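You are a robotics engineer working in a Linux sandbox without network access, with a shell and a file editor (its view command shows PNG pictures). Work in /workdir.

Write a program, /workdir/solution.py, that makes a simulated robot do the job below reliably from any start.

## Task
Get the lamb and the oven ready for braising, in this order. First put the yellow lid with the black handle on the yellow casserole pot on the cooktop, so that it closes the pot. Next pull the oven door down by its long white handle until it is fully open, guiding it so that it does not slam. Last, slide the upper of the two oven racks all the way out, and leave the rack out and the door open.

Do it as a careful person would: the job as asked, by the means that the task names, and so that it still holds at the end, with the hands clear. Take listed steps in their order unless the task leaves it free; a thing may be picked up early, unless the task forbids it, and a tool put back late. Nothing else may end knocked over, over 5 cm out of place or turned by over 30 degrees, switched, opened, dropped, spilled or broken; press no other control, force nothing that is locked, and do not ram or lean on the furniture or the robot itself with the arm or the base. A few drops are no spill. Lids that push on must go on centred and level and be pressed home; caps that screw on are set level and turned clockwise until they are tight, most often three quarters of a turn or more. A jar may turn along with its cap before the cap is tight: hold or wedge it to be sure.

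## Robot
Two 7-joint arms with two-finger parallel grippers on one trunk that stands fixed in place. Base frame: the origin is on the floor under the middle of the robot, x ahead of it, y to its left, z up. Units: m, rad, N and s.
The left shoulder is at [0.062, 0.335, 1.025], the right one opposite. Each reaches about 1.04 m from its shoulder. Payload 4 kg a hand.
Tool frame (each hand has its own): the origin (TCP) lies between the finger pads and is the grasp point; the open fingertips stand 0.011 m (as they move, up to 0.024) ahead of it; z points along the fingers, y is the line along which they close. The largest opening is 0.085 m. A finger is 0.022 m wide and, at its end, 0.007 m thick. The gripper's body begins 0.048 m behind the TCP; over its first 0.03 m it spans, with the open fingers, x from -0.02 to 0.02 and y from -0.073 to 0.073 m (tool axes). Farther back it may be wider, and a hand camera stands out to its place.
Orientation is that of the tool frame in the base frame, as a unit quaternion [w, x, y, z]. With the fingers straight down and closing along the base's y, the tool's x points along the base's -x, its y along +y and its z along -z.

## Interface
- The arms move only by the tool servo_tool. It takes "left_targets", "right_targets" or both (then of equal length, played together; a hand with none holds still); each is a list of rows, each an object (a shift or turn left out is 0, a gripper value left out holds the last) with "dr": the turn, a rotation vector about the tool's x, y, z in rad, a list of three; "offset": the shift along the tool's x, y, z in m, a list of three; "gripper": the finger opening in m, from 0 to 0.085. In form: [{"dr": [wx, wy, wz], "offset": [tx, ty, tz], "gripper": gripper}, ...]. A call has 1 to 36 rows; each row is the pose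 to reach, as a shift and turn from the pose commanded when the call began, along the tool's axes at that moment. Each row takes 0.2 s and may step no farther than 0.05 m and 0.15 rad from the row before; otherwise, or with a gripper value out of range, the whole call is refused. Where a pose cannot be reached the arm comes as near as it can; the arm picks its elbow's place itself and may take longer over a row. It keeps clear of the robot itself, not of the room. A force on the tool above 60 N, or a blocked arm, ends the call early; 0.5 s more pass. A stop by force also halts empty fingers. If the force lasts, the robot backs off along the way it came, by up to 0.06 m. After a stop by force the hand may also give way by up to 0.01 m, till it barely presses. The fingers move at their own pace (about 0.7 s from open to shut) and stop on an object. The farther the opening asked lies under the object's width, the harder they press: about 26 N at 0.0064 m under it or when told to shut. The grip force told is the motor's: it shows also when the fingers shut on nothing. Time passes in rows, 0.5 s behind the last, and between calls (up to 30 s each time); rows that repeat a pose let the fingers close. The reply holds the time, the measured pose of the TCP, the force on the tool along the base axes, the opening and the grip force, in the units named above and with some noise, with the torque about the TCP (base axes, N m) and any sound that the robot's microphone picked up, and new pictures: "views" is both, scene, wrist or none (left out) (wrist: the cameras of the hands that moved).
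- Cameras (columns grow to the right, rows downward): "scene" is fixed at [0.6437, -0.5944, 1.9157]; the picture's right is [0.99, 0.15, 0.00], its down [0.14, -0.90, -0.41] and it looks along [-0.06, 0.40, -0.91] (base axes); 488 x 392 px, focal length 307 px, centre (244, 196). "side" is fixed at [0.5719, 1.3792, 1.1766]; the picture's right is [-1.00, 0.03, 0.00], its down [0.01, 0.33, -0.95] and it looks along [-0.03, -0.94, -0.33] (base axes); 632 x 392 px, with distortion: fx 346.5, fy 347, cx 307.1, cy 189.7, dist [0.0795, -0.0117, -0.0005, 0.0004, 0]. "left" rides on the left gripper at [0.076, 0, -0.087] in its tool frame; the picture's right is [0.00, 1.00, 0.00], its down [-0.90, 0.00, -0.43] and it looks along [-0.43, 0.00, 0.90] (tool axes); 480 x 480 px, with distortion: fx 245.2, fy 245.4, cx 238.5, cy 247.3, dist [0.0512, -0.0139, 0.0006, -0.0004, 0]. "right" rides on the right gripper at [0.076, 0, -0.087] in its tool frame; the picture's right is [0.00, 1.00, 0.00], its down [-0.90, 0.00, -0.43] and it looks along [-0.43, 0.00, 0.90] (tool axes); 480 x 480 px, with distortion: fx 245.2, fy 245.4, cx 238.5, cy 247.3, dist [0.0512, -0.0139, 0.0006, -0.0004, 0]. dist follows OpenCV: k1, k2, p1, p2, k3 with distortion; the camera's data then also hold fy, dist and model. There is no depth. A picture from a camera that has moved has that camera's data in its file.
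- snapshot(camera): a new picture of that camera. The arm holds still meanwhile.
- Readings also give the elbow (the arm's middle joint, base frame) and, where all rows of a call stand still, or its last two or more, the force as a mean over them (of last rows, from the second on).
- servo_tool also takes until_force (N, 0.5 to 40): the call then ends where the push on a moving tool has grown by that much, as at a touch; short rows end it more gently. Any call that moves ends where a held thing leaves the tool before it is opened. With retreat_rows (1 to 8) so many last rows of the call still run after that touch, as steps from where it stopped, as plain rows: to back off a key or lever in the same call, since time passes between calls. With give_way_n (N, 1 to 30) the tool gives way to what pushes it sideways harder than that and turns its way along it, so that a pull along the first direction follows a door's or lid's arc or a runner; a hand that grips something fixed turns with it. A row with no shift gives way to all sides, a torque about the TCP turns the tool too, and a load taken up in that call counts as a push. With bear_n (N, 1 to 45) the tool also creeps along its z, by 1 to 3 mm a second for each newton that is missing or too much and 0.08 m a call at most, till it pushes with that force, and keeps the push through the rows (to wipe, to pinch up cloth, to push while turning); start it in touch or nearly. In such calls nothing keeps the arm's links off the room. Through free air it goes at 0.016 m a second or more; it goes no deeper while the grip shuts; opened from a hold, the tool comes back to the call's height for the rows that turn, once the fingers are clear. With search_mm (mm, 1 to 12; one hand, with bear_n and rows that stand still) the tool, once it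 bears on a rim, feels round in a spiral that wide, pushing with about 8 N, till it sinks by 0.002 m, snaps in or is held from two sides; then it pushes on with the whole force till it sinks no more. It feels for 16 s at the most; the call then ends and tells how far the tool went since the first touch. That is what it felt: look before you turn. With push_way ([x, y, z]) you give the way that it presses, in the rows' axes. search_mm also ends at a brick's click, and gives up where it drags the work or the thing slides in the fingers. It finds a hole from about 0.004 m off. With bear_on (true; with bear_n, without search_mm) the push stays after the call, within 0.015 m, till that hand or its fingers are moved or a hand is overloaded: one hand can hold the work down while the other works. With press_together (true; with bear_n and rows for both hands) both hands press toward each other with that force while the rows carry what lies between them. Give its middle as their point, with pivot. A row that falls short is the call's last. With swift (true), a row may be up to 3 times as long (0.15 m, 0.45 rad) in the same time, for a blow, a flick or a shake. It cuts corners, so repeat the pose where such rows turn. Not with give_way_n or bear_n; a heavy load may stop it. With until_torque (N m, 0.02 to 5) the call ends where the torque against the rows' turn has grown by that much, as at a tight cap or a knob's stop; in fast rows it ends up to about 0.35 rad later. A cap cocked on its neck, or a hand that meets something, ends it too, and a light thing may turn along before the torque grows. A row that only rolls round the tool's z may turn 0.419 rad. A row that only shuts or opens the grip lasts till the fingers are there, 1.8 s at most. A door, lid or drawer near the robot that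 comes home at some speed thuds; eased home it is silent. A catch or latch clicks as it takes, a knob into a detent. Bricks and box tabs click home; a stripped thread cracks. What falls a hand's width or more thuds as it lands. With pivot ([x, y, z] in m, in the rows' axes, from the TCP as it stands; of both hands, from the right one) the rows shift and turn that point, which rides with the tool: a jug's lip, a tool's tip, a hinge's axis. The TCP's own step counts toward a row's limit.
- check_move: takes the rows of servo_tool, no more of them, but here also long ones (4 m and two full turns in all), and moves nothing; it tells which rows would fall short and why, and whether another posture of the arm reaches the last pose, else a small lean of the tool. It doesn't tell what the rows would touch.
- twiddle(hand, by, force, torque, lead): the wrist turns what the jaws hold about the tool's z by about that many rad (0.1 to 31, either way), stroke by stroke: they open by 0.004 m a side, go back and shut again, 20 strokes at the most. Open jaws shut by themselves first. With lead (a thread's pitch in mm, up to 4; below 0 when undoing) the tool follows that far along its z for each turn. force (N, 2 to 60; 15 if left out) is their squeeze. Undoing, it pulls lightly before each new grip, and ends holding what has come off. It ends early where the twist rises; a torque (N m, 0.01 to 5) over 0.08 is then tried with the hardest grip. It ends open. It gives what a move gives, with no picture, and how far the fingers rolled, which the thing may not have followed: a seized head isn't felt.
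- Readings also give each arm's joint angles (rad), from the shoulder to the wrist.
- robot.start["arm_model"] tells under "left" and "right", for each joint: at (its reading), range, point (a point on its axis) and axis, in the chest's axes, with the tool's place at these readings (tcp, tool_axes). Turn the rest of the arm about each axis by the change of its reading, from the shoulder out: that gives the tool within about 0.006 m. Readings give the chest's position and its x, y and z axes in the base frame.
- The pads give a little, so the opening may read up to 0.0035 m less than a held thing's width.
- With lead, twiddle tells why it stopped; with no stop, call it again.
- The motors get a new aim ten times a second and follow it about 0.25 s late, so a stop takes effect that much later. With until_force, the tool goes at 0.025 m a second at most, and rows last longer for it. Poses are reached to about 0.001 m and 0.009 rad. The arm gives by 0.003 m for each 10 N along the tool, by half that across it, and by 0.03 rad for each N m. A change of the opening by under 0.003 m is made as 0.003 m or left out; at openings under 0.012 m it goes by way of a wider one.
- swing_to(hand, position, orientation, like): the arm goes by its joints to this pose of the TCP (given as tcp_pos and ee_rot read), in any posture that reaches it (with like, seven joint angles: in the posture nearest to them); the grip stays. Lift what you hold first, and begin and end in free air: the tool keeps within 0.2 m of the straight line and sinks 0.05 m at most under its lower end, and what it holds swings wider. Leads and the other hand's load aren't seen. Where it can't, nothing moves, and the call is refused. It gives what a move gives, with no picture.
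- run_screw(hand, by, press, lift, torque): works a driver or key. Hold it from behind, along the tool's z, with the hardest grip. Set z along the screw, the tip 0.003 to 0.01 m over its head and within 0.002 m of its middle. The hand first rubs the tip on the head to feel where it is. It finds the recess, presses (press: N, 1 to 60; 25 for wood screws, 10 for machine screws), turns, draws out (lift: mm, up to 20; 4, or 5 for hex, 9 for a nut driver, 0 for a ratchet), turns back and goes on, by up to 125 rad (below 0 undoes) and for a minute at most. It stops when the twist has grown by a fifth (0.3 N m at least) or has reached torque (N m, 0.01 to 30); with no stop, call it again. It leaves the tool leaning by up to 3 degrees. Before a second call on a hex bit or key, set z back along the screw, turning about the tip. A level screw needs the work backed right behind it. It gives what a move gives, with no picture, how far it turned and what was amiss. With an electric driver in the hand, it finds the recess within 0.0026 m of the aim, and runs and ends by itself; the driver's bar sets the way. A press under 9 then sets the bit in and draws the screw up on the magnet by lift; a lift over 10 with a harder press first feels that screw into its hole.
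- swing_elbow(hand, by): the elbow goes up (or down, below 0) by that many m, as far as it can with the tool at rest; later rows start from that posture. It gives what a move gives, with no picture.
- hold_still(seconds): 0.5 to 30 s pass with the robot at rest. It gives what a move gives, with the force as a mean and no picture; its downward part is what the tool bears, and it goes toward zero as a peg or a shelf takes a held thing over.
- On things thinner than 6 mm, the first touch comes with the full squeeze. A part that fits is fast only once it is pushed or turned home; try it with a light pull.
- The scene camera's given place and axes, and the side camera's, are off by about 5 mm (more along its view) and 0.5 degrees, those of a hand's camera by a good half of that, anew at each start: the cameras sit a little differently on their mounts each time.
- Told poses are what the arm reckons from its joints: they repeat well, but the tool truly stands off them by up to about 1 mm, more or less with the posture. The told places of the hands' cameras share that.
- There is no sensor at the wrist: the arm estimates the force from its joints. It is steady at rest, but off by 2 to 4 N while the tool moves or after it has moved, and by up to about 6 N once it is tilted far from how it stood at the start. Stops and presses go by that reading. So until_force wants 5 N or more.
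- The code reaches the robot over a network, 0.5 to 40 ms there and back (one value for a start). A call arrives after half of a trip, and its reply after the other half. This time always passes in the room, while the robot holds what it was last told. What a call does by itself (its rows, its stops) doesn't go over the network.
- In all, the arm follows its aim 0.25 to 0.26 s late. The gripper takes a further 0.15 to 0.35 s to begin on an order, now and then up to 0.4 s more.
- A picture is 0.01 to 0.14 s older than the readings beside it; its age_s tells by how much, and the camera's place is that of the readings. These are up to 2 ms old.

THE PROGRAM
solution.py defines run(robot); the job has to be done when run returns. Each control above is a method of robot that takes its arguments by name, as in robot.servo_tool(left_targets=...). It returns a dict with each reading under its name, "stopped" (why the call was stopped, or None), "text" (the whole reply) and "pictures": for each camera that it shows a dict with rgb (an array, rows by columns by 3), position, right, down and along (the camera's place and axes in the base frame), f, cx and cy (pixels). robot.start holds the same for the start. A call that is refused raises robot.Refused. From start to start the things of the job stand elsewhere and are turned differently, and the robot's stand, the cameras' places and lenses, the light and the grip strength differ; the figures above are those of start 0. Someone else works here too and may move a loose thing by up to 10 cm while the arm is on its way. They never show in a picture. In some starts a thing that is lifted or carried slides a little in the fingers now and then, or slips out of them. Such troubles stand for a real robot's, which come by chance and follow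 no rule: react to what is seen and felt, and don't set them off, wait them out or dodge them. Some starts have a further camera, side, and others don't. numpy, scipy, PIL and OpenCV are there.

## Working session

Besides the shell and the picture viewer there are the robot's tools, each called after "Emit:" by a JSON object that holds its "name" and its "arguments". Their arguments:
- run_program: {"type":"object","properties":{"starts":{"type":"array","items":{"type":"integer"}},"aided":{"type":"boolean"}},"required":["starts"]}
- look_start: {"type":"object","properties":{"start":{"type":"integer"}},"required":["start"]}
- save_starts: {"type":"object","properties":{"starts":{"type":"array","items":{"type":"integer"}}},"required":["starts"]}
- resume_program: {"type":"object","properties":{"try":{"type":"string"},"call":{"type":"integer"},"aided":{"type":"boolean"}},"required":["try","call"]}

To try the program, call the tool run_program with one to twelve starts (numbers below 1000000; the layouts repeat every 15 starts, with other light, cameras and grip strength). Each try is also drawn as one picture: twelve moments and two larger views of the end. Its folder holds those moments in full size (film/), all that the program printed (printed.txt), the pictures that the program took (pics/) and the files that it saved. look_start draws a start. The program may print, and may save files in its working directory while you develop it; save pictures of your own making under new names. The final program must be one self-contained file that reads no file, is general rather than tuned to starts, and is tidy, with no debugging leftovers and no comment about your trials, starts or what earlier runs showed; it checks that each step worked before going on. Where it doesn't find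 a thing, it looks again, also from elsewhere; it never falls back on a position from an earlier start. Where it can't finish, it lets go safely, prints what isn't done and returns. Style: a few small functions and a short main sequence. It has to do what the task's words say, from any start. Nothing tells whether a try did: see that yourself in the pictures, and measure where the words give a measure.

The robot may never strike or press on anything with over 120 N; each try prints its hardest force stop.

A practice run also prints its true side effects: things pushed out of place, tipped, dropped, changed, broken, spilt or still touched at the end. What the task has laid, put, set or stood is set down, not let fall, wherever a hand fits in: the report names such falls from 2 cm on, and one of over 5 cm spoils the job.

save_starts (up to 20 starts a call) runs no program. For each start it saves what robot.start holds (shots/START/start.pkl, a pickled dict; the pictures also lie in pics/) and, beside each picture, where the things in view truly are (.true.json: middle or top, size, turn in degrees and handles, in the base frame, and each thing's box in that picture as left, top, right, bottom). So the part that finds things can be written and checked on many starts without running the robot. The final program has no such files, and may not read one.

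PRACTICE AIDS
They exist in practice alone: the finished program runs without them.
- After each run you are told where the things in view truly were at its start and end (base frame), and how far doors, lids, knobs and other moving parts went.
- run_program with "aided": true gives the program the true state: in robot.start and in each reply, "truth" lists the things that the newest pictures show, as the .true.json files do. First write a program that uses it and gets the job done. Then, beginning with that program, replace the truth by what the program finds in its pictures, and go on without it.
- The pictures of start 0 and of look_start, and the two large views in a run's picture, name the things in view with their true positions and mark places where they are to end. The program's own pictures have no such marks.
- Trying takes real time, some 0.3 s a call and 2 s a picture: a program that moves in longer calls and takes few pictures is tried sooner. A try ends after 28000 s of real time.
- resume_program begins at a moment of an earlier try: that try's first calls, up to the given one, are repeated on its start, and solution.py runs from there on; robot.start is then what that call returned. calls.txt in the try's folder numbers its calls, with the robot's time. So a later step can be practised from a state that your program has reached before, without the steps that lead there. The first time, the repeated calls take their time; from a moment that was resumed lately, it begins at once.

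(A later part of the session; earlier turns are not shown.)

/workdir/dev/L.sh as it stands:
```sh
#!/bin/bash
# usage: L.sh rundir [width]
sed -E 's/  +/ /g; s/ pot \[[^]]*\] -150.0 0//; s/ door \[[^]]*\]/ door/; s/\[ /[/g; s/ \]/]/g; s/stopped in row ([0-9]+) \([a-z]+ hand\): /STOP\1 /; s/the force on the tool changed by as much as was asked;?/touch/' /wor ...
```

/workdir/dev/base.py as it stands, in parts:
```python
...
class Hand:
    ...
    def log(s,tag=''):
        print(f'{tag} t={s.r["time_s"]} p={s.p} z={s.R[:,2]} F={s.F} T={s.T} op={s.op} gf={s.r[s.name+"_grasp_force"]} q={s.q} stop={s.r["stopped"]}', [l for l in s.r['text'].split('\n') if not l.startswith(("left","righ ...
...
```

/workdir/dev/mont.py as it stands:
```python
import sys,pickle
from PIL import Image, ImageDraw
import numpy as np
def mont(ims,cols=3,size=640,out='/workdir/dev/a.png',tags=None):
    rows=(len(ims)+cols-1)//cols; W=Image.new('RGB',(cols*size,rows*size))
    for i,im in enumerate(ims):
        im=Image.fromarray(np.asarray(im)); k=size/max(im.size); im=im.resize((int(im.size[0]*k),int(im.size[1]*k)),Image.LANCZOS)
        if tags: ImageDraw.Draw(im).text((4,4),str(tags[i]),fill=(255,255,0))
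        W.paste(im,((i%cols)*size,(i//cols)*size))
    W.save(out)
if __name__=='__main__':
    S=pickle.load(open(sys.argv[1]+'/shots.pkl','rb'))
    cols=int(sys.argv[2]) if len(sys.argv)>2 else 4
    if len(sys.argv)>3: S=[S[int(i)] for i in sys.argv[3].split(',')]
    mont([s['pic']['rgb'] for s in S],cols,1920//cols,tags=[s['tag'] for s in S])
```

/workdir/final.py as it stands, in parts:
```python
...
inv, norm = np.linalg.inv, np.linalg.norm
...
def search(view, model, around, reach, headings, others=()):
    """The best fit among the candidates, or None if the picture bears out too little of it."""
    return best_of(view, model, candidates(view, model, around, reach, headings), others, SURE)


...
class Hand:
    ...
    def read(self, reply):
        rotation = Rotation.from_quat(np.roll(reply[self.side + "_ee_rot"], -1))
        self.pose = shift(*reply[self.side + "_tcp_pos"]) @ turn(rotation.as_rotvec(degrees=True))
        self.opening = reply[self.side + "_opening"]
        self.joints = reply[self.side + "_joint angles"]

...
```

```bash
cd /workdir; dev/L.sh 032_start8 200 | head -90
```

```text
 4.7 l find_oven p=[0.5496 0.3306 1.1704] F=[-1. 0.4 -0.7] op=0.0853 q=[-0.04 0. 0.35 1.79 -0.82 0.94 1.27] 
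 LOOK 0 left find_oven lid [0.388, -0.37, 0.952] 134.0 0 door -0.0
 oven [0.8572 0.0979 -0.0015] 45.2 0.5 [0.99 0.17 0.12 0.12] 0.7
 6.7 l find_oven p=[0.5824 0.3719 0.9453] F=[-0.9 0.9 0.] op=0.0853 q=[-0.68 0.6 -0.1 1.98 -1.37 0.96 2.47] 
 LOOK 1 left find_oven lid [0.388, -0.37, 0.952] 134.0 0 door -0.0
 oven [0.852 0.1041 0.0036] 45.2 0.4 [1. 0.47 0.47 0.18] 0.7
 8.6 l find_oven p=[0.5823 0.3712 1.165] F=[0.5 1. 0.4] op=0.0853 q=[-0.64 0.26 -0.05 1.65 -1.07 1.22 1.76] 
 10.5 l find_pot p=[0.7697 0.1857 1.1488] F=[-0.4 2.6 -0.5] op=0.0853 q=[-0.28 0.57 -0.26 1.46 -1.43 0.73 1.88] 
 LOOK 2 left find_pot lid [0.388, -0.37, 0.952] 134.0 0 door -0.0
 pot [0.956 -0.3521 0.9179] 28.5 0.2 [0.79 0.72 0.54 0.29] 0.7
 12.6 l find_pot p=[0.7496 -0.055 1.0884] F=[0.4 1.4 0.9] op=0.0853 q=[0. 0.81 -0.41 1.35 -1.55 0.62 2.12] 
 17.3 r close_pot p=[0.3551 -0.1252 1.2172] F=[0.5 2.1 0.] op=0.0853 q=[0.65 0.13 0.06 1.16 -0.01 1.85 0.03] 
 19.6 r find_lid p=[0.4459 -0.2971 1.2152] F=[0.7 0.1 0.1] op=0.0853 q=[0.32 -0. 0.3 1.35 -0.08 1.54 0.3] 
 LOOK 3 right find_lid lid [0.388, -0.37, 0.952] 134.0 0 door -0.0
 lid [0.7095 -0.2792 0.915] 133.7 3.8 [0.18 0.11 0.09 0.08 0.07 0.06 0.] 0.7
 LOOK 4 scene find_lid lid [0.388, -0.37, 0.952] 134.0 0 door -0.0
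 lid [0.9512 -0.3553 1.0187] 29.7 8.9 [0.42 0.41 0.35 0.33 0.22 0.22 0.21] 0.7
 22.8 r find_lid p=[0.4 -0.4707 1.2151] F=[0.9 0.9 -1.] op=0.0853 q=[0.03 -0. 0.61 1.36 -0.2 1.62 0.87] 
 LOOK 5 right find_lid lid [0.388, -0.37, 0.952] 134.0 0 door -0.0
 lid [0.3839 -0.3651 0.9163] 133.9 0.4 [0.99 0.99 0.28 0.16 0.15 0.07 0.] 0.7
 LOOK 6 left close_pot lid [0.388, -0.37, 0.952] 134.0 0 door -0.0
 pot [0.9539 -0.342 0.9195] 30.4 0.2 [0.85 0.84 0.3 0.29 0.2] 0.45
 lid [0.3839 -0.3651 0.915] -46.1 0.0 [0.] 0.3
 26.9 r take_lid p=[0.3841 -0.3655 1.0827] F=[0.5 0.4 -1.6] op=0.0853 q=[0.2 0.03 0.32 1.71 -0.01 1.4 -0.68] 
 LOOK 7 right take_lid lid [0.388, -0.37, 0.952] 134.0 0 door -0.0
 lid [0.3889 -0.363 0.9157] -46.2 0.1 [0.97 0.97 0.11 0.1 0.06] 0.45
 28.2 r take_lid p=[0.3894 -0.3635 1.0232] F=[1.2 -1.2 0.] op=0.0853 q=[0.18 0.08 0.32 1.85 -0.03 1.21 -0.66] 
 LOOK 8 right take_lid lid [0.388, -0.37, 0.952] 134.0 0 door -0.0
 lid [0.3885 -0.3629 0.9162] -46.1 0.1 [0.89 0.89 0.89 0.04 0.04] 0.45
 30.6 r take_lid p=[0.3894 -0.3634 0.983] F=[0.8 0.1 -0.2] op=0.0853 q=[0.25 0.13 0.4 1.95 -0.06 1.08 -0.63] 
 32.2 r take_lid p=[0.3873 -0.3652 0.9833] F=[-2.5 -2. 0.9] op=0.0216 q=[0.25 0.13 0.4 1.95 -0.05 1.08 -0.63] 
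 33.3 r stand_lid p=[0.3885 -0.3631 1.0081] F=[2.2 -1.5 -15.3] op=0.0216 q=[0.26 0.1 0.4 1.89 -0.04 1.16 -0.65] 
 36.6 r stand_lid p=[0.5887 -0.4067 1.0083] F=[-0.7 -0.9 -16.6] op=0.0216 q=[-0.03 0.57 0.2 1.21 -0.11 1.38 0.55] 
 38.4 r set_down p=[0.5888 -0.4074 0.9916] F=[1.4 0.4 -13.1] op=0.0216 q=[-0.04 0.58 0.2 1.24 -0.11 1.33 0.56] STOP6 touch the 
 40.7 r set_down p=[0.5888 -0.4071 0.9891] F=[0.3 0.7 -1.7] op=0.0853 q=[-0.04 0.58 0.2 1.25 -0.11 1.32 0.56] 
 41.6 r set_down p=[0.5885 -0.4079 1.0694] F=[0.3 1.1 -3.6] op=0.0853 q=[-0.05 0.55 0.2 1.05 -0.1 1.55 0.55] 
 42.9 r find_lid p=[0.5884 -0.4089 1.2152] F=[1.1 0.8 -2.4] op=0.0853 q=[-0.15 0.41 0.17 0.82 -0.22 1.7 0.57] 
 LOOK 9 right find_lid lid [0.593, -0.405, 0.952] -161.0 0 door -0.0
 lid [0.5872 -0.4018 0.9144] 18.6 0.4 [0.98 0.98 0.98 0.98 0.31 0.22 0.] 0.7
 LOOK 10 left close_pot lid [0.593, -0.405, 0.952] -161.0 0 door -0.0
 pot [0.9535 -0.3416 0.9198] 29.9 0.1 [0.87 0.85 0.85 0.84 0.83] 0.45
 lid [0.5879 -0.4023 0.9229] 18.3 1.0 [0.95] 0.3
 46.9 r take_lid p=[0.4816 -0.4378 1.0342] F=[1.2 1.4 -3.2] op=0.0853 q=[-0.72 0.16 0.16 2.34 -1.53 0.96 2.38] 
 LOOK 11 right take_lid lid [0.593, -0.405, 0.952] -161.0 0 door -0.0
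 lid [0.591 -0.4024 0.9142] 18.7 0.3 [1. 1. 0.13 0.12 0.1] 0.45
 48.1 r take_lid p=[0.5359 -0.4216 1.0039] F=[1. 2.3 -1.6] op=0.0853 q=[-0.6 0.29 0.09 2.31 -1.75 0.87 2.5] 
 LOOK 12 right take_lid lid [0.593, -0.405, 0.952] -161.0 0 door -0.0
 lid [0.5904 -0.4024 0.9143] 18.7 0.3 [0.95 0.95 0.2 0.15 0.14] 0.45
 50.6 r take_lid p=[0.568 -0.4102 0.9835] F=[1.2 -0.2 -2.6] op=0.0853 q=[-0.52 0.38 0.07 2.28 -1.9 0.83 2.59] 
 52.4 r take_lid p=[0.5676 -0.414 0.9837] F=[3.4 -1.6 -3.6] op=0.022 q=[-0.53 0.38 0.08 2.28 -1.9 0.83 2.59] 
 54.9 r advance_lid p=[0.5678 -0.4102 1.1287] F=[1.6 1.4 -18.7] op=0.022 q=[-0.51 0.08 0.08 2.02 -1.33 0.79 1.8] 
 LOOK 13 left advance_lid lid [0.589, -0.402, 1.091] -161.0 6 door -0.0
 pot [0.9537 -0.3416 0.9199] 29.7 0.1 [0.84 0.83 0.83 0.27 0.27] 0.45
 lid [0.5824 -0.4014 1.0604] 18.6 5.9 [0.48] 0.3
 HELD off [-352. 132.3 30.5] [0.4 5.9 -11.2] aim-pot [1.6 -3.4 -0.6] aimz 4.4
 57.1 r slide_on p=[0.7669 -0.4491 1.1282] F=[-1.3 1. -16.5] op=0.022 q=[-0.39 0.51 0.08 1.4 -1.19 0.76 1.51] 
 LOOK 14 left slide_on lid [0.782, -0.442, 1.08] -159.0 10 pot [1.031, -0.328, 0.97] -137.0 0 door -0.0
 pot [1.028 -0.3256 0.9193] 43.0 0.2 [0.77 0.7 0.27 0.27 0.12] 0.45
 lid [0.7727 -0.4426 1.0489] 20.8 10.1 [0.82] 0.3
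 HELD off [-266.6 88.5 19.6] [2.1 10. -22.2] aim-pot [5.5 -2.4 11.2] aimz 15.4
 62.6 r slide_on p=[0.939 -0.4193 1.0513] F=[2. -1. -4.5] op=0.0224 q=[-0.34 1.29 0.28 0.02 -1.08 1.25 0.91] STOP21 the arm was blocked; the commanded pose is now the measure right hand out of reach, 
 64.0 r set_down p=[0.9384 -0.4192 1.0512] F=[2.6 0.4 -6.6] op=0.0224 q=[-0.33 1.26 0.29 0.1 -1.11 1.23 0.96] STOP4 touch the 
 66.1 r set_down p=[0.9382 -0.4195 1.0516] F=[1.7 -0.8 0.] op=0.0848 q=[-0.33 1.26 0.29 0.09 -1.11 1.23 0.96] 
 67.9 r set_down p=[0.898 -0.4484 1.1019] F=[2.1 -0.3 -0.2] op=0.0848 q=[-0.36 1.06 0.25 0.38 -1.11 1.24 1.08] 
 69.6 r find_lid p=[0.7693 -0.4083 1.1967] F=[2.5 1.6 -2.9] op=0.0848 q=[-0.18 0.44 0.28 1.31 -1.12 0.83 1.29] 
 LOOK 15 right find_lid lid [0.962, -0.4, 1.003] -146.0 24 pot [1.161, -0.213, 0.97] -118.0 0 door -0.0
 lid [1.0583 -0.3682 0.9265] 28.5 5.6 [0.48 0.45 0.38 0.38 0.35 0.27 0.19] 0.7
 LOOK 16 scene find_lid lid [0.962, -0.4, 1.003] -146.0 24 pot [1.161, -0.213, 0.97] -118.0 0 door -0.0
 lid [0.9397 -0.3623 1.0287] 40.9 18.2 [0.51 0.46 0.45 0.31 0.12 0.1 0.09] 0.7
 72.3 r find_lid p=[0.5893 -0.4065 1.215] F=[2.3 0.3 -0.9] op=0.0848 q=[0.02 0.42 0.49 0.85 -0.37 1.71 0.64] 
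 LOOK 17 right find_lid lid [0.962, -0.4, 1.003] -146.0 24 pot [1.161, -0.213, 0.97] -118.0 0 door -0.0
 lid [0.8174 -0.486 0.9694] 132.5 4.2 [0.2 0.16 0.13 0.13 0.12 0.05 0.] 0.7
 LOOK 18 scene find_lid lid [0.962, -0.4, 1.003] -146.0 24 pot [1.161, -0.213, 0.97] -118.0 0 door -0.0
 lid [0.9714 -0.4032 0.9092] 40.7 13.3 [0.59 0.54 0.45 0.31 0.12 0.1 0.07] 0.7
 74.8 r find_lid p=[0.4936 -0.5955 1.2146] F=[1.5 -0.6 -0.3] op=0.0848 q=[-0.41 0.42 0.55 0.86 -0.47 1.81 1.09] 
 LOOK 19 right find_lid lid [0.962, -0.4, 1.003] -146.0 24 pot [1.161, -0.213, 0.97] -118.0 0 door -0.0
 lid [0.6274 -0.747 0.9714] 39.8 3.3 [0.12 0.12 0.09 0.06 0.06 0.04 0.] 0.7
 LOOK 20 scene find_lid lid [0.962, -0.4, 1.003] -146.0 24 pot [1.161, -0.213, 0.97] -118.0 0 door -0.0
 lid [0.9393 -0.3621 1.0287] 41.0 19.1 [0.55 0.45 0.42 0.4 0.12 0.11 0.09] 0.7
 78.6 r find_lid p=[0.4486 -0.2955 1.2144] F=[0.8 0.7 -1.9] op=0.0848 q=[0.26 0.01 0.23 1.34 -0.08 1.54 0.28] 
 LOOK 21 right find_lid lid [0.962, -0.4, 1.003] -146.0 24 pot [1.161, -0.213, 0.97] -118.0 0 door -0.0
 lid [0.6301 -0.1506 1.0275] 45.0 2.9 [0.26 0.18 0.16 0.1 0.08 0.03 0.] 0.7
 LOOK 22 scene find_lid lid [0.962, -0.4, 1.003] -146.0 24 pot [1.161, -0.213, 0.97] -118.0 0 door -0.0
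 lid [0.9389 -0.3619 1.0284] 41.5 18.4 [0.54 0.45 0.43 0.31 0.12 0.11 0.09] 0.7
 81.7 r find_lid p=[0.3996 -0.4678 1.2148] F=[0.5 -0.3 -1.] op=0.0848 q=[-0.03 -0.01 0.52 1.36 -0.19 1.62 0.84] 
 LOOK 23 right find_lid lid [0.962, -0.4, 1.003] -146.0 24 pot [1.161, -0.213, 0.97] -118.0 0 door -0.0
 lid [0.5637 -0.7363 0.9118] 137.7 4.3 [0.17 0.17 0.1 0.08 0.07 0.07 0.] 0.7
 LOOK 24 scene find_lid lid [0.962, -0.4, 1.003] -146.0 24 pot [1.161, -0.213, 0.97] -118.0 0 door -0.0
 lid [0.9395 -0.3621 1.0286] 41.2 18.2 [0.56 0.44 0.43 0.38 0.11 0.1 0.09] 0.7
```

```bash
cd /workdir; python3 dev/S.py '032*' '030*' '031*' '029*' '028*'; ls runs/032_start8 runs/032_start8/film
```

```text
028_start0 
029_start0 
030_start0 !!bring_to_pot  4  left the tool; the comm !!bring_to_pot  4  left the tool; the comm
030_start15 
030_start30 
030_start58 !!stand_lid  4  left the tool; the comm !!bring_to_pot  5  left the tool; the comm !!bring_to_pot  6  left the tool; the comm
031_start0 
031_start4 !!set_down  1  left the tool; the comm
031_start5 
031_start7 !!seat_lid  right hand out of reach, approached as far as the arm can: row 8 (ro
031_start8 !!seat_lid  right hand out of reach, approached as far as the arm can: row 8 (ro !!seat_lid  right hand out of reach, approached as far as the arm can: row 12 (r
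031_start10 
031_start11 !!seat_lid  right hand out of reach, approached as far as the arm can: row 12 (r !!seat_lid  right hand out of reach, approached as far as the arm can: row 1 (ro !!seat_lid  right hand out of reach, approached as far as the arm can: row 1 (ro !!seat_lid  right hand out of reach, approached as far as the arm can: row 1 (ro !!seat_lid  right hand out of reach, approached as far as the arm can: row 2 (ro !!seat_lid  right hand out of reach, approached as far as the arm can: row 1 (ro !!seat_lid  right hand out of reach, approached as far as the arm can: row 1 (ro !!seat_lid  right hand out of reach, approached as far as the arm can: row 2 (ro !!seat_lid  right hand out of reach, approached as far as the arm can: row 1 (ro !!seat_lid  right hand out of reach, approached as far as the arm can: row 1 (ro !!seat_lid  right hand out of reach, approached as far as the arm can: row 1 (ro !!seat_li
031_start13 !!seat_lid  right hand out of reach, approached as far as the arm can: row 9 (ro !!seat_lid  right hand out of reach, approached as far as the arm can: row 12 (r !!seat_lid  right hand out of reach, approached as far as the arm can: row 1 (ro !!seat_lid  right hand out of reach, approached as far as the arm can: row 1 (ro !!seat_lid  right hand out of reach, approached as far as the arm can: row 1 (ro !!seat_lid  right hand out of reach, approached as far as the arm can: row 2 (ro !!seat_lid  right hand out of reach, approached as far as the arm can: row 2 (ro !!seat_lid  right hand out of reach, approached as far as the arm can: row 2 (ro !!seat_lid  right hand out of reach, approached as far as the arm can: row 2 (ro !!seat_lid  right hand out of reach, approached as far as the arm can: row 1 (ro !!seat_lid  right hand out of reach, approached as far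 as the arm can: row 1 (ro !!seat_li
031_start14 
031_start58 !!bring_to_pot  5  left the tool; the comm
032_start4 [-351,128,27,t8 ~ -353,132,30,t7 a5.2] [-198,-2,25,t10 ~ -203,-6,27,t10 a10.7] sl z20.1 F4/-9 q1.11 [-32,-1,4,t3 ~ -33,-1,4,t3 a11.7] sl z17.2 F2/-8 q1.03 se z12.9 F1/-7 q0.79
032_start5 [-355,130,34,t0 ~ -352,137,37,t1 a-2.5] [-191,-4,26,t1 ~ -191,-7,28,t1 a-0.7] sl z4.4 F3/-11 q1.14 [-29,0,0,t0 ~ -28,-2,2,t0 a-1.3] sl z4.6 F4/-11 q1.09 se z3.2 F3/-7 q0.89 [-1,3,-2,t1 ~ -1,1,-1,t0 a0.1] se z1.3 F5/-10 q0.86
032_start8 [-349,134,29,t6 ~ -352,132,30,t6 a4.4] [-273,26,18,t10 ~ -267,88,20,t10 a15.4] sl z-38.7 F2/-4 q0.02 !!slide_on  21 (right hand): the arm was blocked; the commanded po
032_start10 [-342,130,27,t4 ~ -343,132,29,t3 a7.2] !!slide_on  4  left the tool; the comm !!advance_lid  5  left the tool; the comm [-342,134,33,t0 ~ -336,145,34,t-0 a-1.2] [-191,-7,26,t0 ~ -191,-13,24,t-0 a1.5] sl z13.4 F2/-6 q1.12 [-32,3,-1,t1 ~ -32,2,1,t2 a8.8] sl z13.5 F8/-10 q1.08 se z13.1 F5/-4 q0.88 [-4,0,-2,t1 ~ -5,1,1,t1 a8.4] se z10.5 F3/-6 q0.79
032_start11 [-343,132,32,t0 ~ -344,127,32,t-0 a0.1] [-191,3,32,t0 ~ -191,-2,31,t-0 a1.0] sl z4.7 F3/-12 q0.98 [-30,2,0,t0 ~ -29,2,2,t-0 a-0.9] sl z4.9 F4/-12 q0.89 se z0.9 F5/-8 q0.63
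032_start13 !!stand_lid  4  left the tool; the comm !!stand_lid  5  left the tool; the comm [-346,118,20,t5 ~ -344,127,23,t4 a10.0] [-358,120,19,t5 ~ -355,130,21,t5 a12.8] !!advance_lid  6  left the tool; the comm [-379,118,17,t9 ~ -377,127,20,t8 a14.3] [-374,114,32,t1 ~ -367,126,36,t-0 a-3.0] [-199,-9,12,t6 ~ -200,-6,14,t6 a15.7] sl z37.0 F2/1 q1.15 !!slide_on  10  left the tool; the com !!set_down  11  left the tool; the com [-359,117,22,t5 ~ -355,133,26,t4 a10.4] !!advance_lid  5  left the tool; the comm !!advance_lid  6  left the tool; the comm !!advance_lid  6  left the tool; the comm [-375,115,24,t2 ~ -370,124,28,t2 a5.0] !!slide_on  8  left the tool; the comm [-432,134,12,t10 ~ -413,173,29,t0 a5.6] !!slide_on  8  left the tool; the comm [-404,130,25,t2 ~ -388,173,28,t2 a6.6] !!slide_on  9  left the tool; the comm [-408,128,16,t6 ~ -392,176,21,t6 a10.7] [-409,126,19,t5 ~ -396,166,21,t5 a13.1] 
runs/032_start8:
calls.txt
film
film.png
log.txt
pics
printed.txt
shots.pkl
solution.py

runs/032_start8/film:
00_0s.png
01_13s.png
02_20s.png
03_27s.png
04_38s.png
05_44s.png
06_57s.png
07_63s.png
08_70s.png
09_75s.png
10_79s.png
11_82s.png
```

```bash
cd /workdir; dev/L.sh 032_start13 150 | grep -v -E "^ (pot|oven|lid) " | sed -E 's/ q=\[[^]]*\]?//' | grep -v -E "LOOK.*(close_pot)" | sed -n 6,150p
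```

```text
 10.3 l find_pot p=[0.7827 0.1797 1.1506] F=[0.3 0.3 -0.3] op=0.0852 
 LOOK 2 left find_pot lid [0.561, -0.337, 0.952] -138.0 0 door -0.0
 12.5 l find_pot p=[0.759 -0.0539 1.0901] F=[-0.3 1.6 -1.9] op=0.0852 
 17.2 r close_pot p=[0.3635 -0.0978 1.1841] F=[1. 0. 0.6] op=0.0852 
 19.0 r find_lid p=[0.4566 -0.3018 1.2153] F=[0.5 -0.6 0.7] op=0.0852 
 LOOK 3 right find_lid lid [0.561, -0.337, 0.952] -138.0 0 door -0.0
 21.2 r take_lid p=[0.5615 -0.3383 1.0834] F=[0.8 0.6 1.9] op=0.0852 
 LOOK 5 right take_lid lid [0.561, -0.337, 0.952] -138.0 0 door -0.0
 22.4 r take_lid p=[0.5608 -0.3388 1.0237] F=[0.9 -0.3 0.] op=0.0852 
 LOOK 6 right take_lid lid [0.561, -0.337, 0.952] -138.0 0 door -0.0
 24.9 r take_lid p=[0.5611 -0.3398 0.9829] F=[0.6 1.1 0.8] op=0.0852 
 26.5 r take_lid p=[0.5601 -0.3385 0.9832] F=[-1.9 2.7 1.1] op=0.0216 
 28.3 r stand_lid p=[0.5615 -0.34 1.0082] F=[-0.2 1. -15.7] op=0.0216 
 29.6 r stand_lid p=[0.599 -0.413 1.0114] F=[1. 0.4 0.4] op=0.0 STOP4 the held thing left the tool; the command
 32.1 r set_down p=[0.5992 -0.4133 1.0099] F=[0.6 1. 0.6] op=0.0852 
 33.0 r set_down p=[0.5984 -0.4139 1.0898] F=[3.9 0.3 0.1] op=0.0852 
 34.6 r find_lid p=[0.5981 -0.4131 1.2148] F=[1.1 0.2 1.9] op=0.0852 
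 LOOK 7 right find_lid lid [0.58, -0.374, 0.952] -149.0 0 door -0.0
 36.6 r take_lid p=[0.581 -0.375 1.0822] F=[-1. 0.2 0.7] op=0.0852 
 LOOK 9 right take_lid lid [0.58, -0.374, 0.952] -149.0 0 door -0.0
 37.8 r take_lid p=[0.5796 -0.3759 1.0235] F=[1. 1.8 1.3] op=0.0852 
 LOOK 10 right take_lid lid [0.553, -0.359, 0.952] -149.0 0 door -0.0
 38.8 r take_lid p=[0.5566 -0.3641 1.0224] F=[-0.5 0.6 0.4] op=0.0852 
 LOOK 11 right take_lid lid [0.503, -0.332, 0.952] -148.0 0 door -0.0
 40.0 r take_lid p=[0.5027 -0.3354 1.0229] F=[-0.2 -0.4 1.8] op=0.0852 
 LOOK 12 right take_lid lid [0.503, -0.332, 0.952] -148.0 0 door -0.0
 42.5 r take_lid p=[0.501 -0.3343 0.9826] F=[0.3 0.4 0.7] op=0.0852 
 44.4 r take_lid p=[0.5008 -0.3333 0.9834] F=[-0.8 2.1 1.4] op=0.0216 
 45.5 r stand_lid p=[0.5014 -0.3345 1.0081] F=[0.7 0.1 -15.1] op=0.0216 
 47.2 r stand_lid p=[0.5985 -0.4135 1.0081] F=[-0.1 0.6 0.2] op=0.0 STOP5 the held thing left the tool; the com
 48.9 r set_down p=[0.5985 -0.4139 1.0078] F=[1.4 0.3 -0.2] op=0.0852 
 49.8 r set_down p=[0.5989 -0.4132 1.0884] F=[2.4 -0.8 1.5] op=0.0852 
 51.2 r find_lid p=[0.5994 -0.4114 1.2158] F=[0.2 0.9 0.6] op=0.0852 
 LOOK 13 right find_lid lid [0.571, -0.388, 0.952] -158.0 0 door -0.0
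 53.3 r take_lid p=[0.5719 -0.3878 1.0832] F=[0.2 0.1 1.9] op=0.0852 
 LOOK 15 right take_lid lid [0.571, -0.388, 0.952] -158.0 0 door -0.0
 54.6 r take_lid p=[0.5715 -0.3892 1.0233] F=[0.9 1. 1.8] op=0.0852 
 LOOK 16 right take_lid lid [0.571, -0.388, 0.952] -158.0 0 door -0.0
 57.0 r take_lid p=[0.5704 -0.3896 0.9834] F=[0.1 0.3 2.2] op=0.0852 
 58.7 r take_lid p=[0.57 -0.3882 0.9833] F=[-1.6 2.2 3.7] op=0.0216 
 60.6 r stand_lid p=[0.5708 -0.3905 1.0082] F=[1. 0.4 -15.1] op=0.0216 
 61.6 r stand_lid p=[0.5989 -0.4127 1.0074] F=[0.1 -0.6 -14.] op=0.0216 
 63.8 r set_down p=[0.5989 -0.412 0.9838] F=[1.4 1.3 -12.9] op=0.0216 STOP8 touch the 
 66.0 r set_down p=[0.5991 -0.4129 0.9825] F=[-0.9 1.6 -0.4] op=0.0852 
 66.9 r set_down p=[0.5987 -0.4128 1.0628] F=[0.6 1. -0.1] op=0.0852 
 68.2 r find_lid p=[0.5981 -0.4128 1.2152] F=[2.1 -0.2 0.] op=0.0852 
 LOOK 17 right find_lid lid [0.6, -0.411, 0.952] -161.0 0 door -0.0
 71.8 r take_lid p=[0.4947 -0.4469 1.0339] F=[0.1 -0.9 -0.5] op=0.0852 
 LOOK 19 right take_lid lid [0.6, -0.411, 0.952] -161.0 0 door -0.0
 73.7 r take_lid p=[0.5473 -0.4318 1.0048] F=[1.8 -1.6 -0.6] op=0.0852 
 LOOK 20 right take_lid lid [0.6, -0.411, 0.952] -161.0 0 door -0.0
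 76.1 r take_lid p=[0.5796 -0.4213 0.9841] F=[0.9 -0.7 0.1] op=0.0852 
 77.8 r take_lid p=[0.5792 -0.4193 0.9843] F=[-0.8 1.3 0.2] op=0.0219 
 79.6 r advance_lid p=[0.5798 -0.4211 1.1268] F=[-0.1 -2.3 -17.1] op=0.0219 
 LOOK 21 left advance_lid lid [0.599, -0.415, 1.082] -161.0 5 door -0.0
 HELD off [-344.3 127.1 22.7] [0.1 4.5 -11.3] aim-pot [-2.5 -3.2 4.4] aimz 10.0
 81.9 r set_down p=[0.58 -0.4217 1.0982] F=[0.9 -2.1 -15.8] op=0.0219 STOP7 touch the 
 84.4 r set_down p=[0.5802 -0.4203 1.1008] F=[1.9 -2.5 -0.4] op=0.0849 
 85.3 r set_down p=[0.5299 -0.4375 1.1512] F=[1.8 -0.9 0.1] op=0.0849 
 87.4 r find_lid p=[0.5988 -0.4134 1.2161] F=[-1.7 0.5 2.9] op=0.0849 
 LOOK 22 right find_lid lid [0.59, -0.416, 0.952] -161.0 0 door -0.0
 91.1 r take_lid p=[0.4854 -0.4525 1.0334] F=[0.3 -1.5 -0.9] op=0.0849 
 LOOK 24 right take_lid lid [0.59, -0.416, 0.952] -161.0 0 door -0.0
 92.5 r take_lid p=[0.5385 -0.4353 1.0033] F=[0.9 -0.1 -0.6] op=0.0849 
 LOOK 25 right take_lid lid [0.59, -0.416, 0.952] -161.0 0 door -0.0
 94.9 r take_lid p=[0.5708 -0.4252 0.9832] F=[2. -2. 0.8] op=0.0849 
 96.8 r take_lid p=[0.5698 -0.4234 0.9835] F=[-1.5 0.5 0.5] op=0.0219 
 98.7 r advance_lid p=[0.5703 -0.4252 1.1278] F=[0.6 -0.7 -14.9] op=0.0219 
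 LOOK 26 left advance_lid lid [0.588, -0.419, 1.081] -161.0 5 door -0.0
 HELD off [-355.2 130.2 20.9] [0.3 4.8 -11.5] aim-pot [-1.5 -3.5 6.8] aimz 12.8
 100.4 r set_down p=[0.5703 -0.4254 1.1121] F=[1.2 -2. -15.] op=0.0219 STOP5 touch the 
 102.1 r set_down p=[0.5707 -0.4255 1.1145] F=[1. -1.7 0.] op=0.0849 
 103.0 r set_down p=[0.521 -0.4427 1.1646] F=[1.4 -1.7 0.5] op=0.0849 
 105.4 r find_lid p=[0.5992 -0.4134 1.2147] F=[1.3 -1.1 0.5] op=0.0849 
 LOOK 27 right find_lid lid [0.581, -0.422, 0.952] -161.0 0 door -0.0
 109.0 r take_lid p=[0.4771 -0.4592 1.0339] F=[2.9 -0.7 0.9] op=0.0849 
 LOOK 29 right take_lid lid [0.581, -0.422, 0.952] -161.0 0 door -0.0
 110.2 r take_lid p=[0.5295 -0.4418 1.0035] F=[0.9 -1.1 0.9] op=0.0849 
 LOOK 30 right take_lid lid [0.581, -0.422, 0.952] -161.0 0 door -0.0
 112.6 r take_lid p=[0.5607 -0.4308 0.983] F=[-0.2 -1.4 -0.6] op=0.0849 
 114.1 r take_lid p=[0.5595 -0.4298 0.9833] F=[-0.8 1.6 1.4] op=0.0219 
 115.7 r advance_lid p=[0.5606 -0.4321 1.1242] F=[0. 0.3 1.] op=0.0 STOP6 the held thing left the tool; the com
 117.8 r set_down p=[0.5609 -0.4316 1.1244] F=[0.4 1. 1.3] op=0.0852 
 118.7 r set_down p=[0.5114 -0.45 1.1738] F=[1.1 -0.5 0.8] op=0.0852 
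 120.8 r find_lid p=[0.5986 -0.4134 1.2152] F=[1.1 -0.6 -0.4] op=0.0852 
 LOOK 31 right find_lid lid [0.574, -0.427, 0.952] -158.0 0 door -0.0
 124.3 r take_lid p=[0.4717 -0.4698 1.0345] F=[1.2 -1. -0.7] op=0.0852 
 LOOK 33 right take_lid lid [0.574, -0.427, 0.952] -158.0 0 door -0.0
 125.5 r take_lid p=[0.5227 -0.4498 1.0037] F=[0.9 -2.3 0.2] op=0.0852 
 LOOK 34 right take_lid lid [0.574, -0.427, 0.952] -158.0 0 door -0.0
 127.8 r take_lid p=[0.5538 -0.4387 0.9834] F=[0.4 -1.5 1.7] op=0.0852 
 129.8 r take_lid p=[0.553 -0.4365 0.9836] F=[-1.1 2.3 0.6] op=0.0219 
 131.6 r advance_lid p=[0.5538 -0.4378 1.1285] F=[-0.1 0.4 -13.5] op=0.0219 
 LOOK 35 left advance_lid lid [0.571, -0.431, 1.079] -158.0 9 door -0.0
 HELD off [-377.4 127.3 20.5] [0.1 7.6 -8.5] aim-pot [-3.1 -4.7 8.1] aimz 14.3
 138.1 r set_down p=[0.5536 -0.4393 1.0061] F=[-1.6 -2.9 -12.1] op=0.0219 STOP28 touch the
 139.4 r set_down p=[0.5538 -0.4386 1.0062] F=[-0.1 -0.7 1.3] op=0.0852 
 140.4 r set_down p=[0.5054 -0.4581 1.0558] F=[0.4 -1.6 -1.9] op=0.0852 
 142.6 r find_lid p=[0.4092 -0.4755 1.215] F=[0.9 0.4 0.5] op=0.0852 
 LOOK 36 right find_lid lid [0.576, -0.43, 0.952] -158.0 0 door -0.0
 145.6 r take_lid p=[0.4744 -0.4716 1.0338] F=[1.9 -0.7 1.2] op=0.0852 
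 LOOK 38 right take_lid lid [0.576, -0.43, 0.952] -158.0 0 door -0.0
 146.9 r take_lid p=[0.5261 -0.4527 1.0036] F=[0.1 -0.8 0.7] op=0.0852 
 LOOK 39 right take_lid lid [0.576, -0.43, 0.952] -158.0 0 door -0.0
 149.3 r take_lid p=[0.5572 -0.4407 0.9832] F=[-0.4 -2. 0.1] op=0.0852 
 150.8 r take_lid p=[0.5564 -0.439 0.9835] F=[-1.3 2.3 0.5] op=0.0219 
 152.7 r advance_lid p=[0.5559 -0.4412 1.1278] F=[-0.3 -1.3 -14.4] op=0.0219 
 LOOK 40 left advance_lid lid [0.577, -0.432, 1.094] -158.0 1 door -0.0
 HELD off [-367.4 126.1 36.5] [-0.2 -0.1 -8.9] aim-pot [-3.5 -1.2 -8.2] aimz -3.0
 155.9 r slide_on p=[0.773 -0.4584 1.1235] F=[1.8 -1.7 -14.9] op=0.0219 
 LOOK 41 left slide_on lid [0.79, -0.451, 1.074] -159.0 6 door -0.0
 HELD off [-200.2 -5.5 14.1] [-0.1 5.8 -8.] aim-pot [-1.9 0.9 10.1] aimz 15.7
 158.8 r slide_on p=[0.8461 -0.4107 1.127] F=[1.9 -0.2 0.8] op=0.0 STOP10 the held thing left the tool; the c
 161.4 r set_down p=[0.8461 -0.4107 1.1231] F=[0.7 -1.3 0.9] op=0.0849 
 162.5 r set_down p=[0.7974 -0.4285 1.1733] F=[1.3 -1.2 0.5] op=0.0849 
 163.3 r find_lid p=[0.7755 -0.4149 1.2003] F=[1.3 -1.7 0.4] op=0.0849 
 LOOK 42 right find_lid lid [0.82, -0.431, 1.022] -163.0 34 door -0.0
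 LOOK 43 scene find_lid lid [0.82, -0.431, 1.022] -163.0 34 door -0.0
 166.2 r find_lid p=[0.5984 -0.4131 1.2158] F=[1.3 0. 0.6] op=0.0849 
 LOOK 44 right find_lid lid [0.82, -0.431, 1.022] -163.0 34 door -0.0
 170.1 r take_lid p=[0.7017 -0.4856 1.0503] F=[0.9 -1.9 -0.7] op=0.0849 
 LOOK 46 right take_lid lid [0.82, -0.431, 1.022] -163.0 34 door -0.0
 171.2 r take_lid p=[0.7147 -0.4871 1.0557] F=[0.8 -0.7 0.] op=0.0849 
 LOOK 47 right take_lid lid [0.82, -0.431, 1.022] -163.0 34 door -0.0
 172.4 r take_lid p=[0.7684 -0.4636 1.0529] F=[-0.8 -1.8 -0.5] op=0.0849 
 LOOK 48 right take_lid lid [0.82, -0.431, 1.022] -163.0 34 door -0.0
 174.8 r take_lid p=[0.8008 -0.4477 1.0501] F=[0.5 -1.4 0.] op=0.0849 
 176.5 r take_lid p=[0.8005 -0.4468 1.0513] F=[-0.7 -1.8 0.5] op=0.0219 
 178.6 r stand_lid p=[0.8012 -0.4478 1.075] F=[1. -0.9 -16.] op=0.0219 
 181.4 r stand_lid p=[0.5756 -0.421 1.0895] F=[0.2 -0.2 -15.2] op=0.0219 
 184.1 r set_down p=[0.5793 -0.4207 1.0517] F=[2.2 -0.6 0.8] op=0.0 STOP11 the held thing left the tool; the 
 186.6 r set_down p=[0.5783 -0.4201 1.0497] F=[0.8 -1. 0.5] op=0.0852 
 187.5 r set_down p=[0.528 -0.4363 1.0988] F=[0.3 -1.9 0.8] op=0.0849 
 190.0 r find_lid p=[0.5999 -0.4131 1.2153] F=[1.9 0.6 0.7] op=0.0849 
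 LOOK 49 right find_lid lid [0.589, -0.418, 0.952] -162.0 0 door -0.0
 193.6 r take_lid p=[0.4841 -0.4537 1.0351] F=[0.9 -1.3 2.2] op=0.0852 
 LOOK 51 right take_lid lid [0.589, -0.418, 0.952] -162.0 0 door -0.0
 194.8 r take_lid p=[0.5375 -0.4366 1.0041] F=[1.4 -1.8 1.4] op=0.0852 
 LOOK 52 right take_lid lid [0.589, -0.418, 0.952] -162.0 0 door -0.0
 197.1 r take_lid p=[0.5685 -0.4277 0.9845] F=[1.3 -2. 2.3] op=0.0849 
 198.8 r take_lid p=[0.5676 -0.4259 0.9845] F=[-0.4 0.4 1.9] op=0.0219 
 201.2 r advance_lid p=[0.5686 -0.4284 1.13] F=[2.1 -2. -14.8] op=0.0219 
 LOOK 53 left advance_lid lid [0.588, -0.422, 1.084] -162.0 5 door -0.0
 HELD off [-355.2 132.8 25.6] [0.4 4.4 -12.8] aim-pot [-2.5 -3.4 5.4] aimz 10.4
 207.5 r set_down p=[0.5688 -0.4284 1.0077] F=[-0.1 -1.4 -10.7] op=0.0219 STOP27 touch the
```

```bash
cd /workdir; head -c 1500 runs/032_start13/calls.txt; echo; cat runs/032_start13/printed.txt | head -40; ls runs
```

```text
1 4.5 s swing_to
2 4.6 s snapshot
3 6.6 s servo_tool
4 6.6 s snapshot
5 8.4 s servo_tool
6 10.3 s servo_tool
7 10.3 s snapshot
8 12.5 s servo_tool
9 17.2 s servo_tool
10 19.0 s servo_tool
11 19.0 s snapshot
12 19.4 s snapshot
13 21.2 s servo_tool
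14 21.2 s snapshot
15 22.4 s servo_tool
16 22.4 s snapshot
17 24.9 s servo_tool
18 26.5 s servo_tool
19 28.3 s servo_tool
20 29.6 s servo_tool
21 32.1 s servo_tool
22 33.0 s servo_tool
23 34.6 s servo_tool
24 34.6 s snapshot
25 35.1 s snapshot
26 36.6 s servo_tool
27 36.7 s snapshot
28 37.8 s servo_tool
29 37.8 s snapshot
30 38.8 s servo_tool
31 38.8 s snapshot
32 40.0 s servo_tool
33 40.0 s snapshot
34 42.5 s servo_tool
35 44.4 s servo_tool
36 45.5 s servo_tool
37 47.2 s servo_tool
38 48.9 s servo_tool
39 49.8 s servo_tool
40 51.2 s servo_tool
41 51.2 s snapshot
42 51.7 s snapshot
43 53.3 s servo_tool
44 53.3 s snapshot
45 54.6 s servo_tool
46 54.6 s snapshot
47 57.0 s servo_tool
48 58.7 s servo_tool
49 60.6 s servo_tool
50 61.6 s servo_tool
51 63.8 s servo_tool
52 66.0 s servo_tool
53 66.9 s servo_tool
54 68.2 s servo_tool
55 68.2 s snapshot
56 68.7 s snapshot
57 71.8 s servo_tool
58 71.8 s snapshot
59 73.7 s servo_tool
60 73.7 s snapshot
61 76.1 s servo_tool
62 77.8 s servo_tool
63 79.6 s servo_tool
64 79.6 s snapshot
65 81.9 s servo_tool
66 84.4 s servo_tool
67 85.3 s servo_tool
68 87.4 s servo_tool
69 87.4 s snapshot
70 88.0 s snapshot
71 91.1 s servo_tool
72 91.1 s snapshot
73 92.5 s servo_tool
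74 92.5 s snapshot
75 94.9 s serv
Starting over with the lid: stopped in row 4 (right hand): the held thing left the tool; the commanded pose is now the measured one
Starting over with the lid: stopped in row 5 (right hand): the held thing left the tool; the commanded pose is now the measured one
Starting over with the lid: the lid has slid too far in the fingers
Starting over with the lid: the lid has slid too far in the fingers
Starting over with the lid: stopped in row 6 (right hand): the held thing left the tool; the commanded pose is now the measured one
Starting over with the lid: the lid has slid too far in the fingers
Starting over with the lid: stopped in row 10 (right hand): the held thing left the tool; the commanded pose is now the measured one
Starting over with the lid: the lid has slid too far in the fingers
Starting over with the lid: stopped in row 5 (right hand): the held thing left the tool; the commanded pose is now the measured one
Starting over with the lid: stopped in row 6 (right hand): the held thing left the tool; the commanded pose is now the measured one
Starting over with the lid: stopped in row 6 (right hand): the held thing left the tool; the commanded pose is now the measured one
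Starting over with the lid: stopped in row 8 (right hand): the held thing left the tool; the commanded pose is now the measured one
Starting over with the lid: stopped in row 8 (right hand): the held thing left the tool; the commanded pose is now the measured one
Starting over with the lid: stopped in row 9 (right hand): the held thing left the tool; the commanded pose is now the measured one
Starting over with the lid: the lid has slid too far in the fingers
Starting over with the lid: the lid has slid too far in the fingers
Starting over with the lid: stopped in row 10 (right hand): the held thing left the tool; the commanded pose is now the measured one
Starting over with the lid: the lid is no longer where it was
Starting over with the lid: the lid is no longer where it was
Starting over with the lid: the lid is no longer where it was
Starting over with the lid: the lid is no longer where it was
Starting over with the lid: stopped in row 7 (right hand): the held thing left the tool; the commanded pose is now the measured one
Starting over with the lid: stopped in row 5 (right hand): the held thing left the tool; the commanded pose is now the measured one
Starting over with the lid: the lid has slid too far in the fingers
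Stopped: the lid would not go on. Not done: lid on the pot, oven door open, upper rack out.
002_start0
003_start0
004_start0
005_start0
006_start0
007_start6
008_start6
009_start0
010_start2
011_start2
012_start2
016_start0
017_start0
018_start2
019_start2
020_start2
021_start0
021_start1
021_start10
021_start11
021_start12
021_start3
021_start4
021_start5
021_start6
021_start7
021_start8
021_start9
022_start1
023_start1
024_start0
024_start1
025_start1
026_start1
027_start0
027_start12
027_start2
027_start3
027_start6
027_start9
028_start0
029_start0
030_start0
030_start15
030_start30
030_start58
031_start0
031_start10
031_start11
031_start13
031_start14
031_start4
031_start5
031_start58
031_start7
031_start8
032_start10
032_start11
032_start13
032_start4
032_start5
032_start8
```

```bash
cd /workdir; cat > dev/H.py <<'E'
exec(open('/workdir/dev/T.py').read())
import re
for d in sorted(sum((glob.glob('/workdir/runs/'+p) for p in sys.argv[1:]),[]),key=lambda d:(d.split('_')[0],int(d.split('start')[-1]))):
    try: log=open(d+'/log.txt').read().split('\n')
    except: continue
    if not any('left the' in l for l in log): continue
    out=[]; pp=None; pt=0; pop=1
    for l in log:
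        m=re.match(r'\s*([\d.]+) r (\w+)\s+p=\[([^\]]*)\] F=\[([^\]]*)\] op=([\d.]+) q=\[([^\]]*)\](.*)',l)
        if m:
            t=float(m[1]); p,F=(np.array(m[k].split(),float) for k in (3,4)); op=float(m[5])
            if 0.018<pop<0.026 and op<0.03:
                out.append('%s(%.1fs %.0fh %+.0fv)%s'%(m[2][:5],t-pt,1000*norm((p-pp)[:2]),1000*(p-pp)[2],' XX' if 'left the' in m[7] else ''))
            elif 0.018<op<0.026: out.append('\n   ')
            pp,pt,pop=p,t,op
        m=re.search(r'HELD.*aimz (\S+)',l)
        if m: out.append('a'+m[1])
    print(d.split('/')[-1],' '.join(out))
E
python3 dev/H.py '02*' '03*' | cut -c1-230
```

```text
027_start0 
028_start0 
030_start0 
    stand(1.2s 3h +24v) stand(2.5s 156h +0v) set_d(1.7s 1h -16v) 
    bring(1.2s 4h +92v) XX 
    bring(1.2s 3h +92v) XX 
    bring(2.5s 3h +144v) bring(2.5s 211h -4v) seat_(5.5s 188h -19v) seat_(2.2s 8h -5v) set_d(1.2s 0h -0v)
030_start58 
    stand(1.1s 1h +23v) stand(1.5s 106h +2v) XX 
    stand(1.2s 1h +25v) stand(1.1s 43h -1v) set_d(1.9s 1h -23v) 
    bring(2.5s 2h +145v) bring(2.9s 209h +2v) close(2.3s 183h +3v) set_d(6.5s 1h -134v) 
    bring(1.3s 2h +105v) XX 
    bring(2.0s 0h +147v) XX 
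    bring(2.5s 2h +145v) close(0.8s 13h -0v) set_d(6.3s 1h -127v) 
    bring(2.5s 2h +145v) bring(2.9s 187h -2v) seat_(5.1s 186h -29v) seat_(2.2s 6h -1v) seat_(3.3s 1h -2v) set_d(1.4s 0h -0v)
031_start4 
    stand(1.3s 1h +24v) stand(2.9s 114h +1v) set_d(2.1s 1h -24v) 
    bring(2.4s 1h +146v) bring(2.3s 205h -2v) close(2.1s 193h +6v) set_d(0.4s 0h +2v) XX
031_start58 
    stand(1.9s 1h +25v) stand(1.3s 75h -0v) set_d(2.1s 1h -24v) 
    bring(1.3s 1h +98v) XX 
    bring(2.6s 3h +145v) bring(3.0s 187h +2v) seat_(5.3s 189h -27v) seat_(2.3s 7h -1v) seat_(3.6s 1h -2v) set_d(1.1s 1h -0v)
032_start10 
    stand(1.8s 2h +25v) stand(2.9s 128h -2v) set_d(2.1s 0h -23v) 
    advan(2.5s 2h +146v) a7.2 slide(1.7s 108h +4v) XX 
    stand(1.9s 3h +25v) stand(0.9s 52h +0v) set_d(2.1s 0h -25v) 
    advan(1.4s 3h +99v) XX 
    advan(1.7s 3h +144v) a-1.2 slide(2.2s 207h -7v) a1.5 slide(4.5s 162h -17v) a8.8 slide(1.4s 18h +0v) seat(2.1s 14h -0v) a8.4 seat(3.8s 5h -3v) set_d(1.2s 0h -0v)
032_start13 
    stand(1.8s 2h +25v) stand(1.3s 82h +3v) XX 
    stand(1.1s 1h +25v) stand(1.7s 125h +0v) XX 
    stand(1.9s 2h +25v) stand(1.0s 36h -1v) set_d(2.2s 1h -24v) 
    advan(1.8s 2h +143v) a10.0 set_d(2.3s 1h -29v) 
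    advan(1.9s 2h +144v) a12.8 set_d(1.7s 0h -16v) 
    advan(1.6s 3h +141v) XX 
    advan(1.8s 2h +145v) a14.3 set_d(6.5s 2h -122v) 
    advan(1.9s 2h +144v) a-3.0 slide(3.2s 218h -4v) a15.7 slide(2.9s 87h +4v) XX 
    stand(2.1s 1h +24v) stand(2.8s 227h +14v) set_d(2.7s 4h -38v) XX 
    advan(2.4s 3h +145v) a10.4 set_d(6.3s 0h -122v) 
    advan(1.4s 1h +104v) XX 
    advan(1.8s 2h +147v) XX 
    advan(1.7s 2h +145v) XX 
    advan(1.9s 1h +144v) a5.0 slide(2.7s 216h +4v) XX 
    stand(1.1s 2h +20v) stand(1.7s 174h +15v) set_d(1.0s 0h -1v) 
    advan(2.0s 2h +145v) a5.6 slide(2.5s 218h +5v) XX 
    stand(1.2s 1h +23v) stand(1.7s 155h -0v) set_d(1.3s 1h -8v) 
    advan(2.4s 2h +146v) a6.6 slide(2.7s 241h +5v) XX 
    stand(1.1s 2h +18v) stand(2.9s 205h +6v) set_d(1.2s 1h -5v) 
    advan(2.5s 4h +142v) a10.7 set_d(6.1s 2h -118v) 
    advan(2.0s 1h +145v) a13.1 set_d(1.0s 1h -1v) 
    advan(1.8s 1h +143v) a-1.0 slide(2.8s 271h -8v) a20.2 slide(2.9s 92h +49v) XX 
    stand(1.1s 2h +1v) stand(2.0s 189h +27v) XX 
    stand(1.2s 2h +23v) stand(1.7s 172h -0v) set_d(1.3s 1h -10v) 
    advan(1.5s 2h +98v) XX 
    advan(2.5s 3h +146v) a13.2 set_d(6.6s 1h -123v)
```

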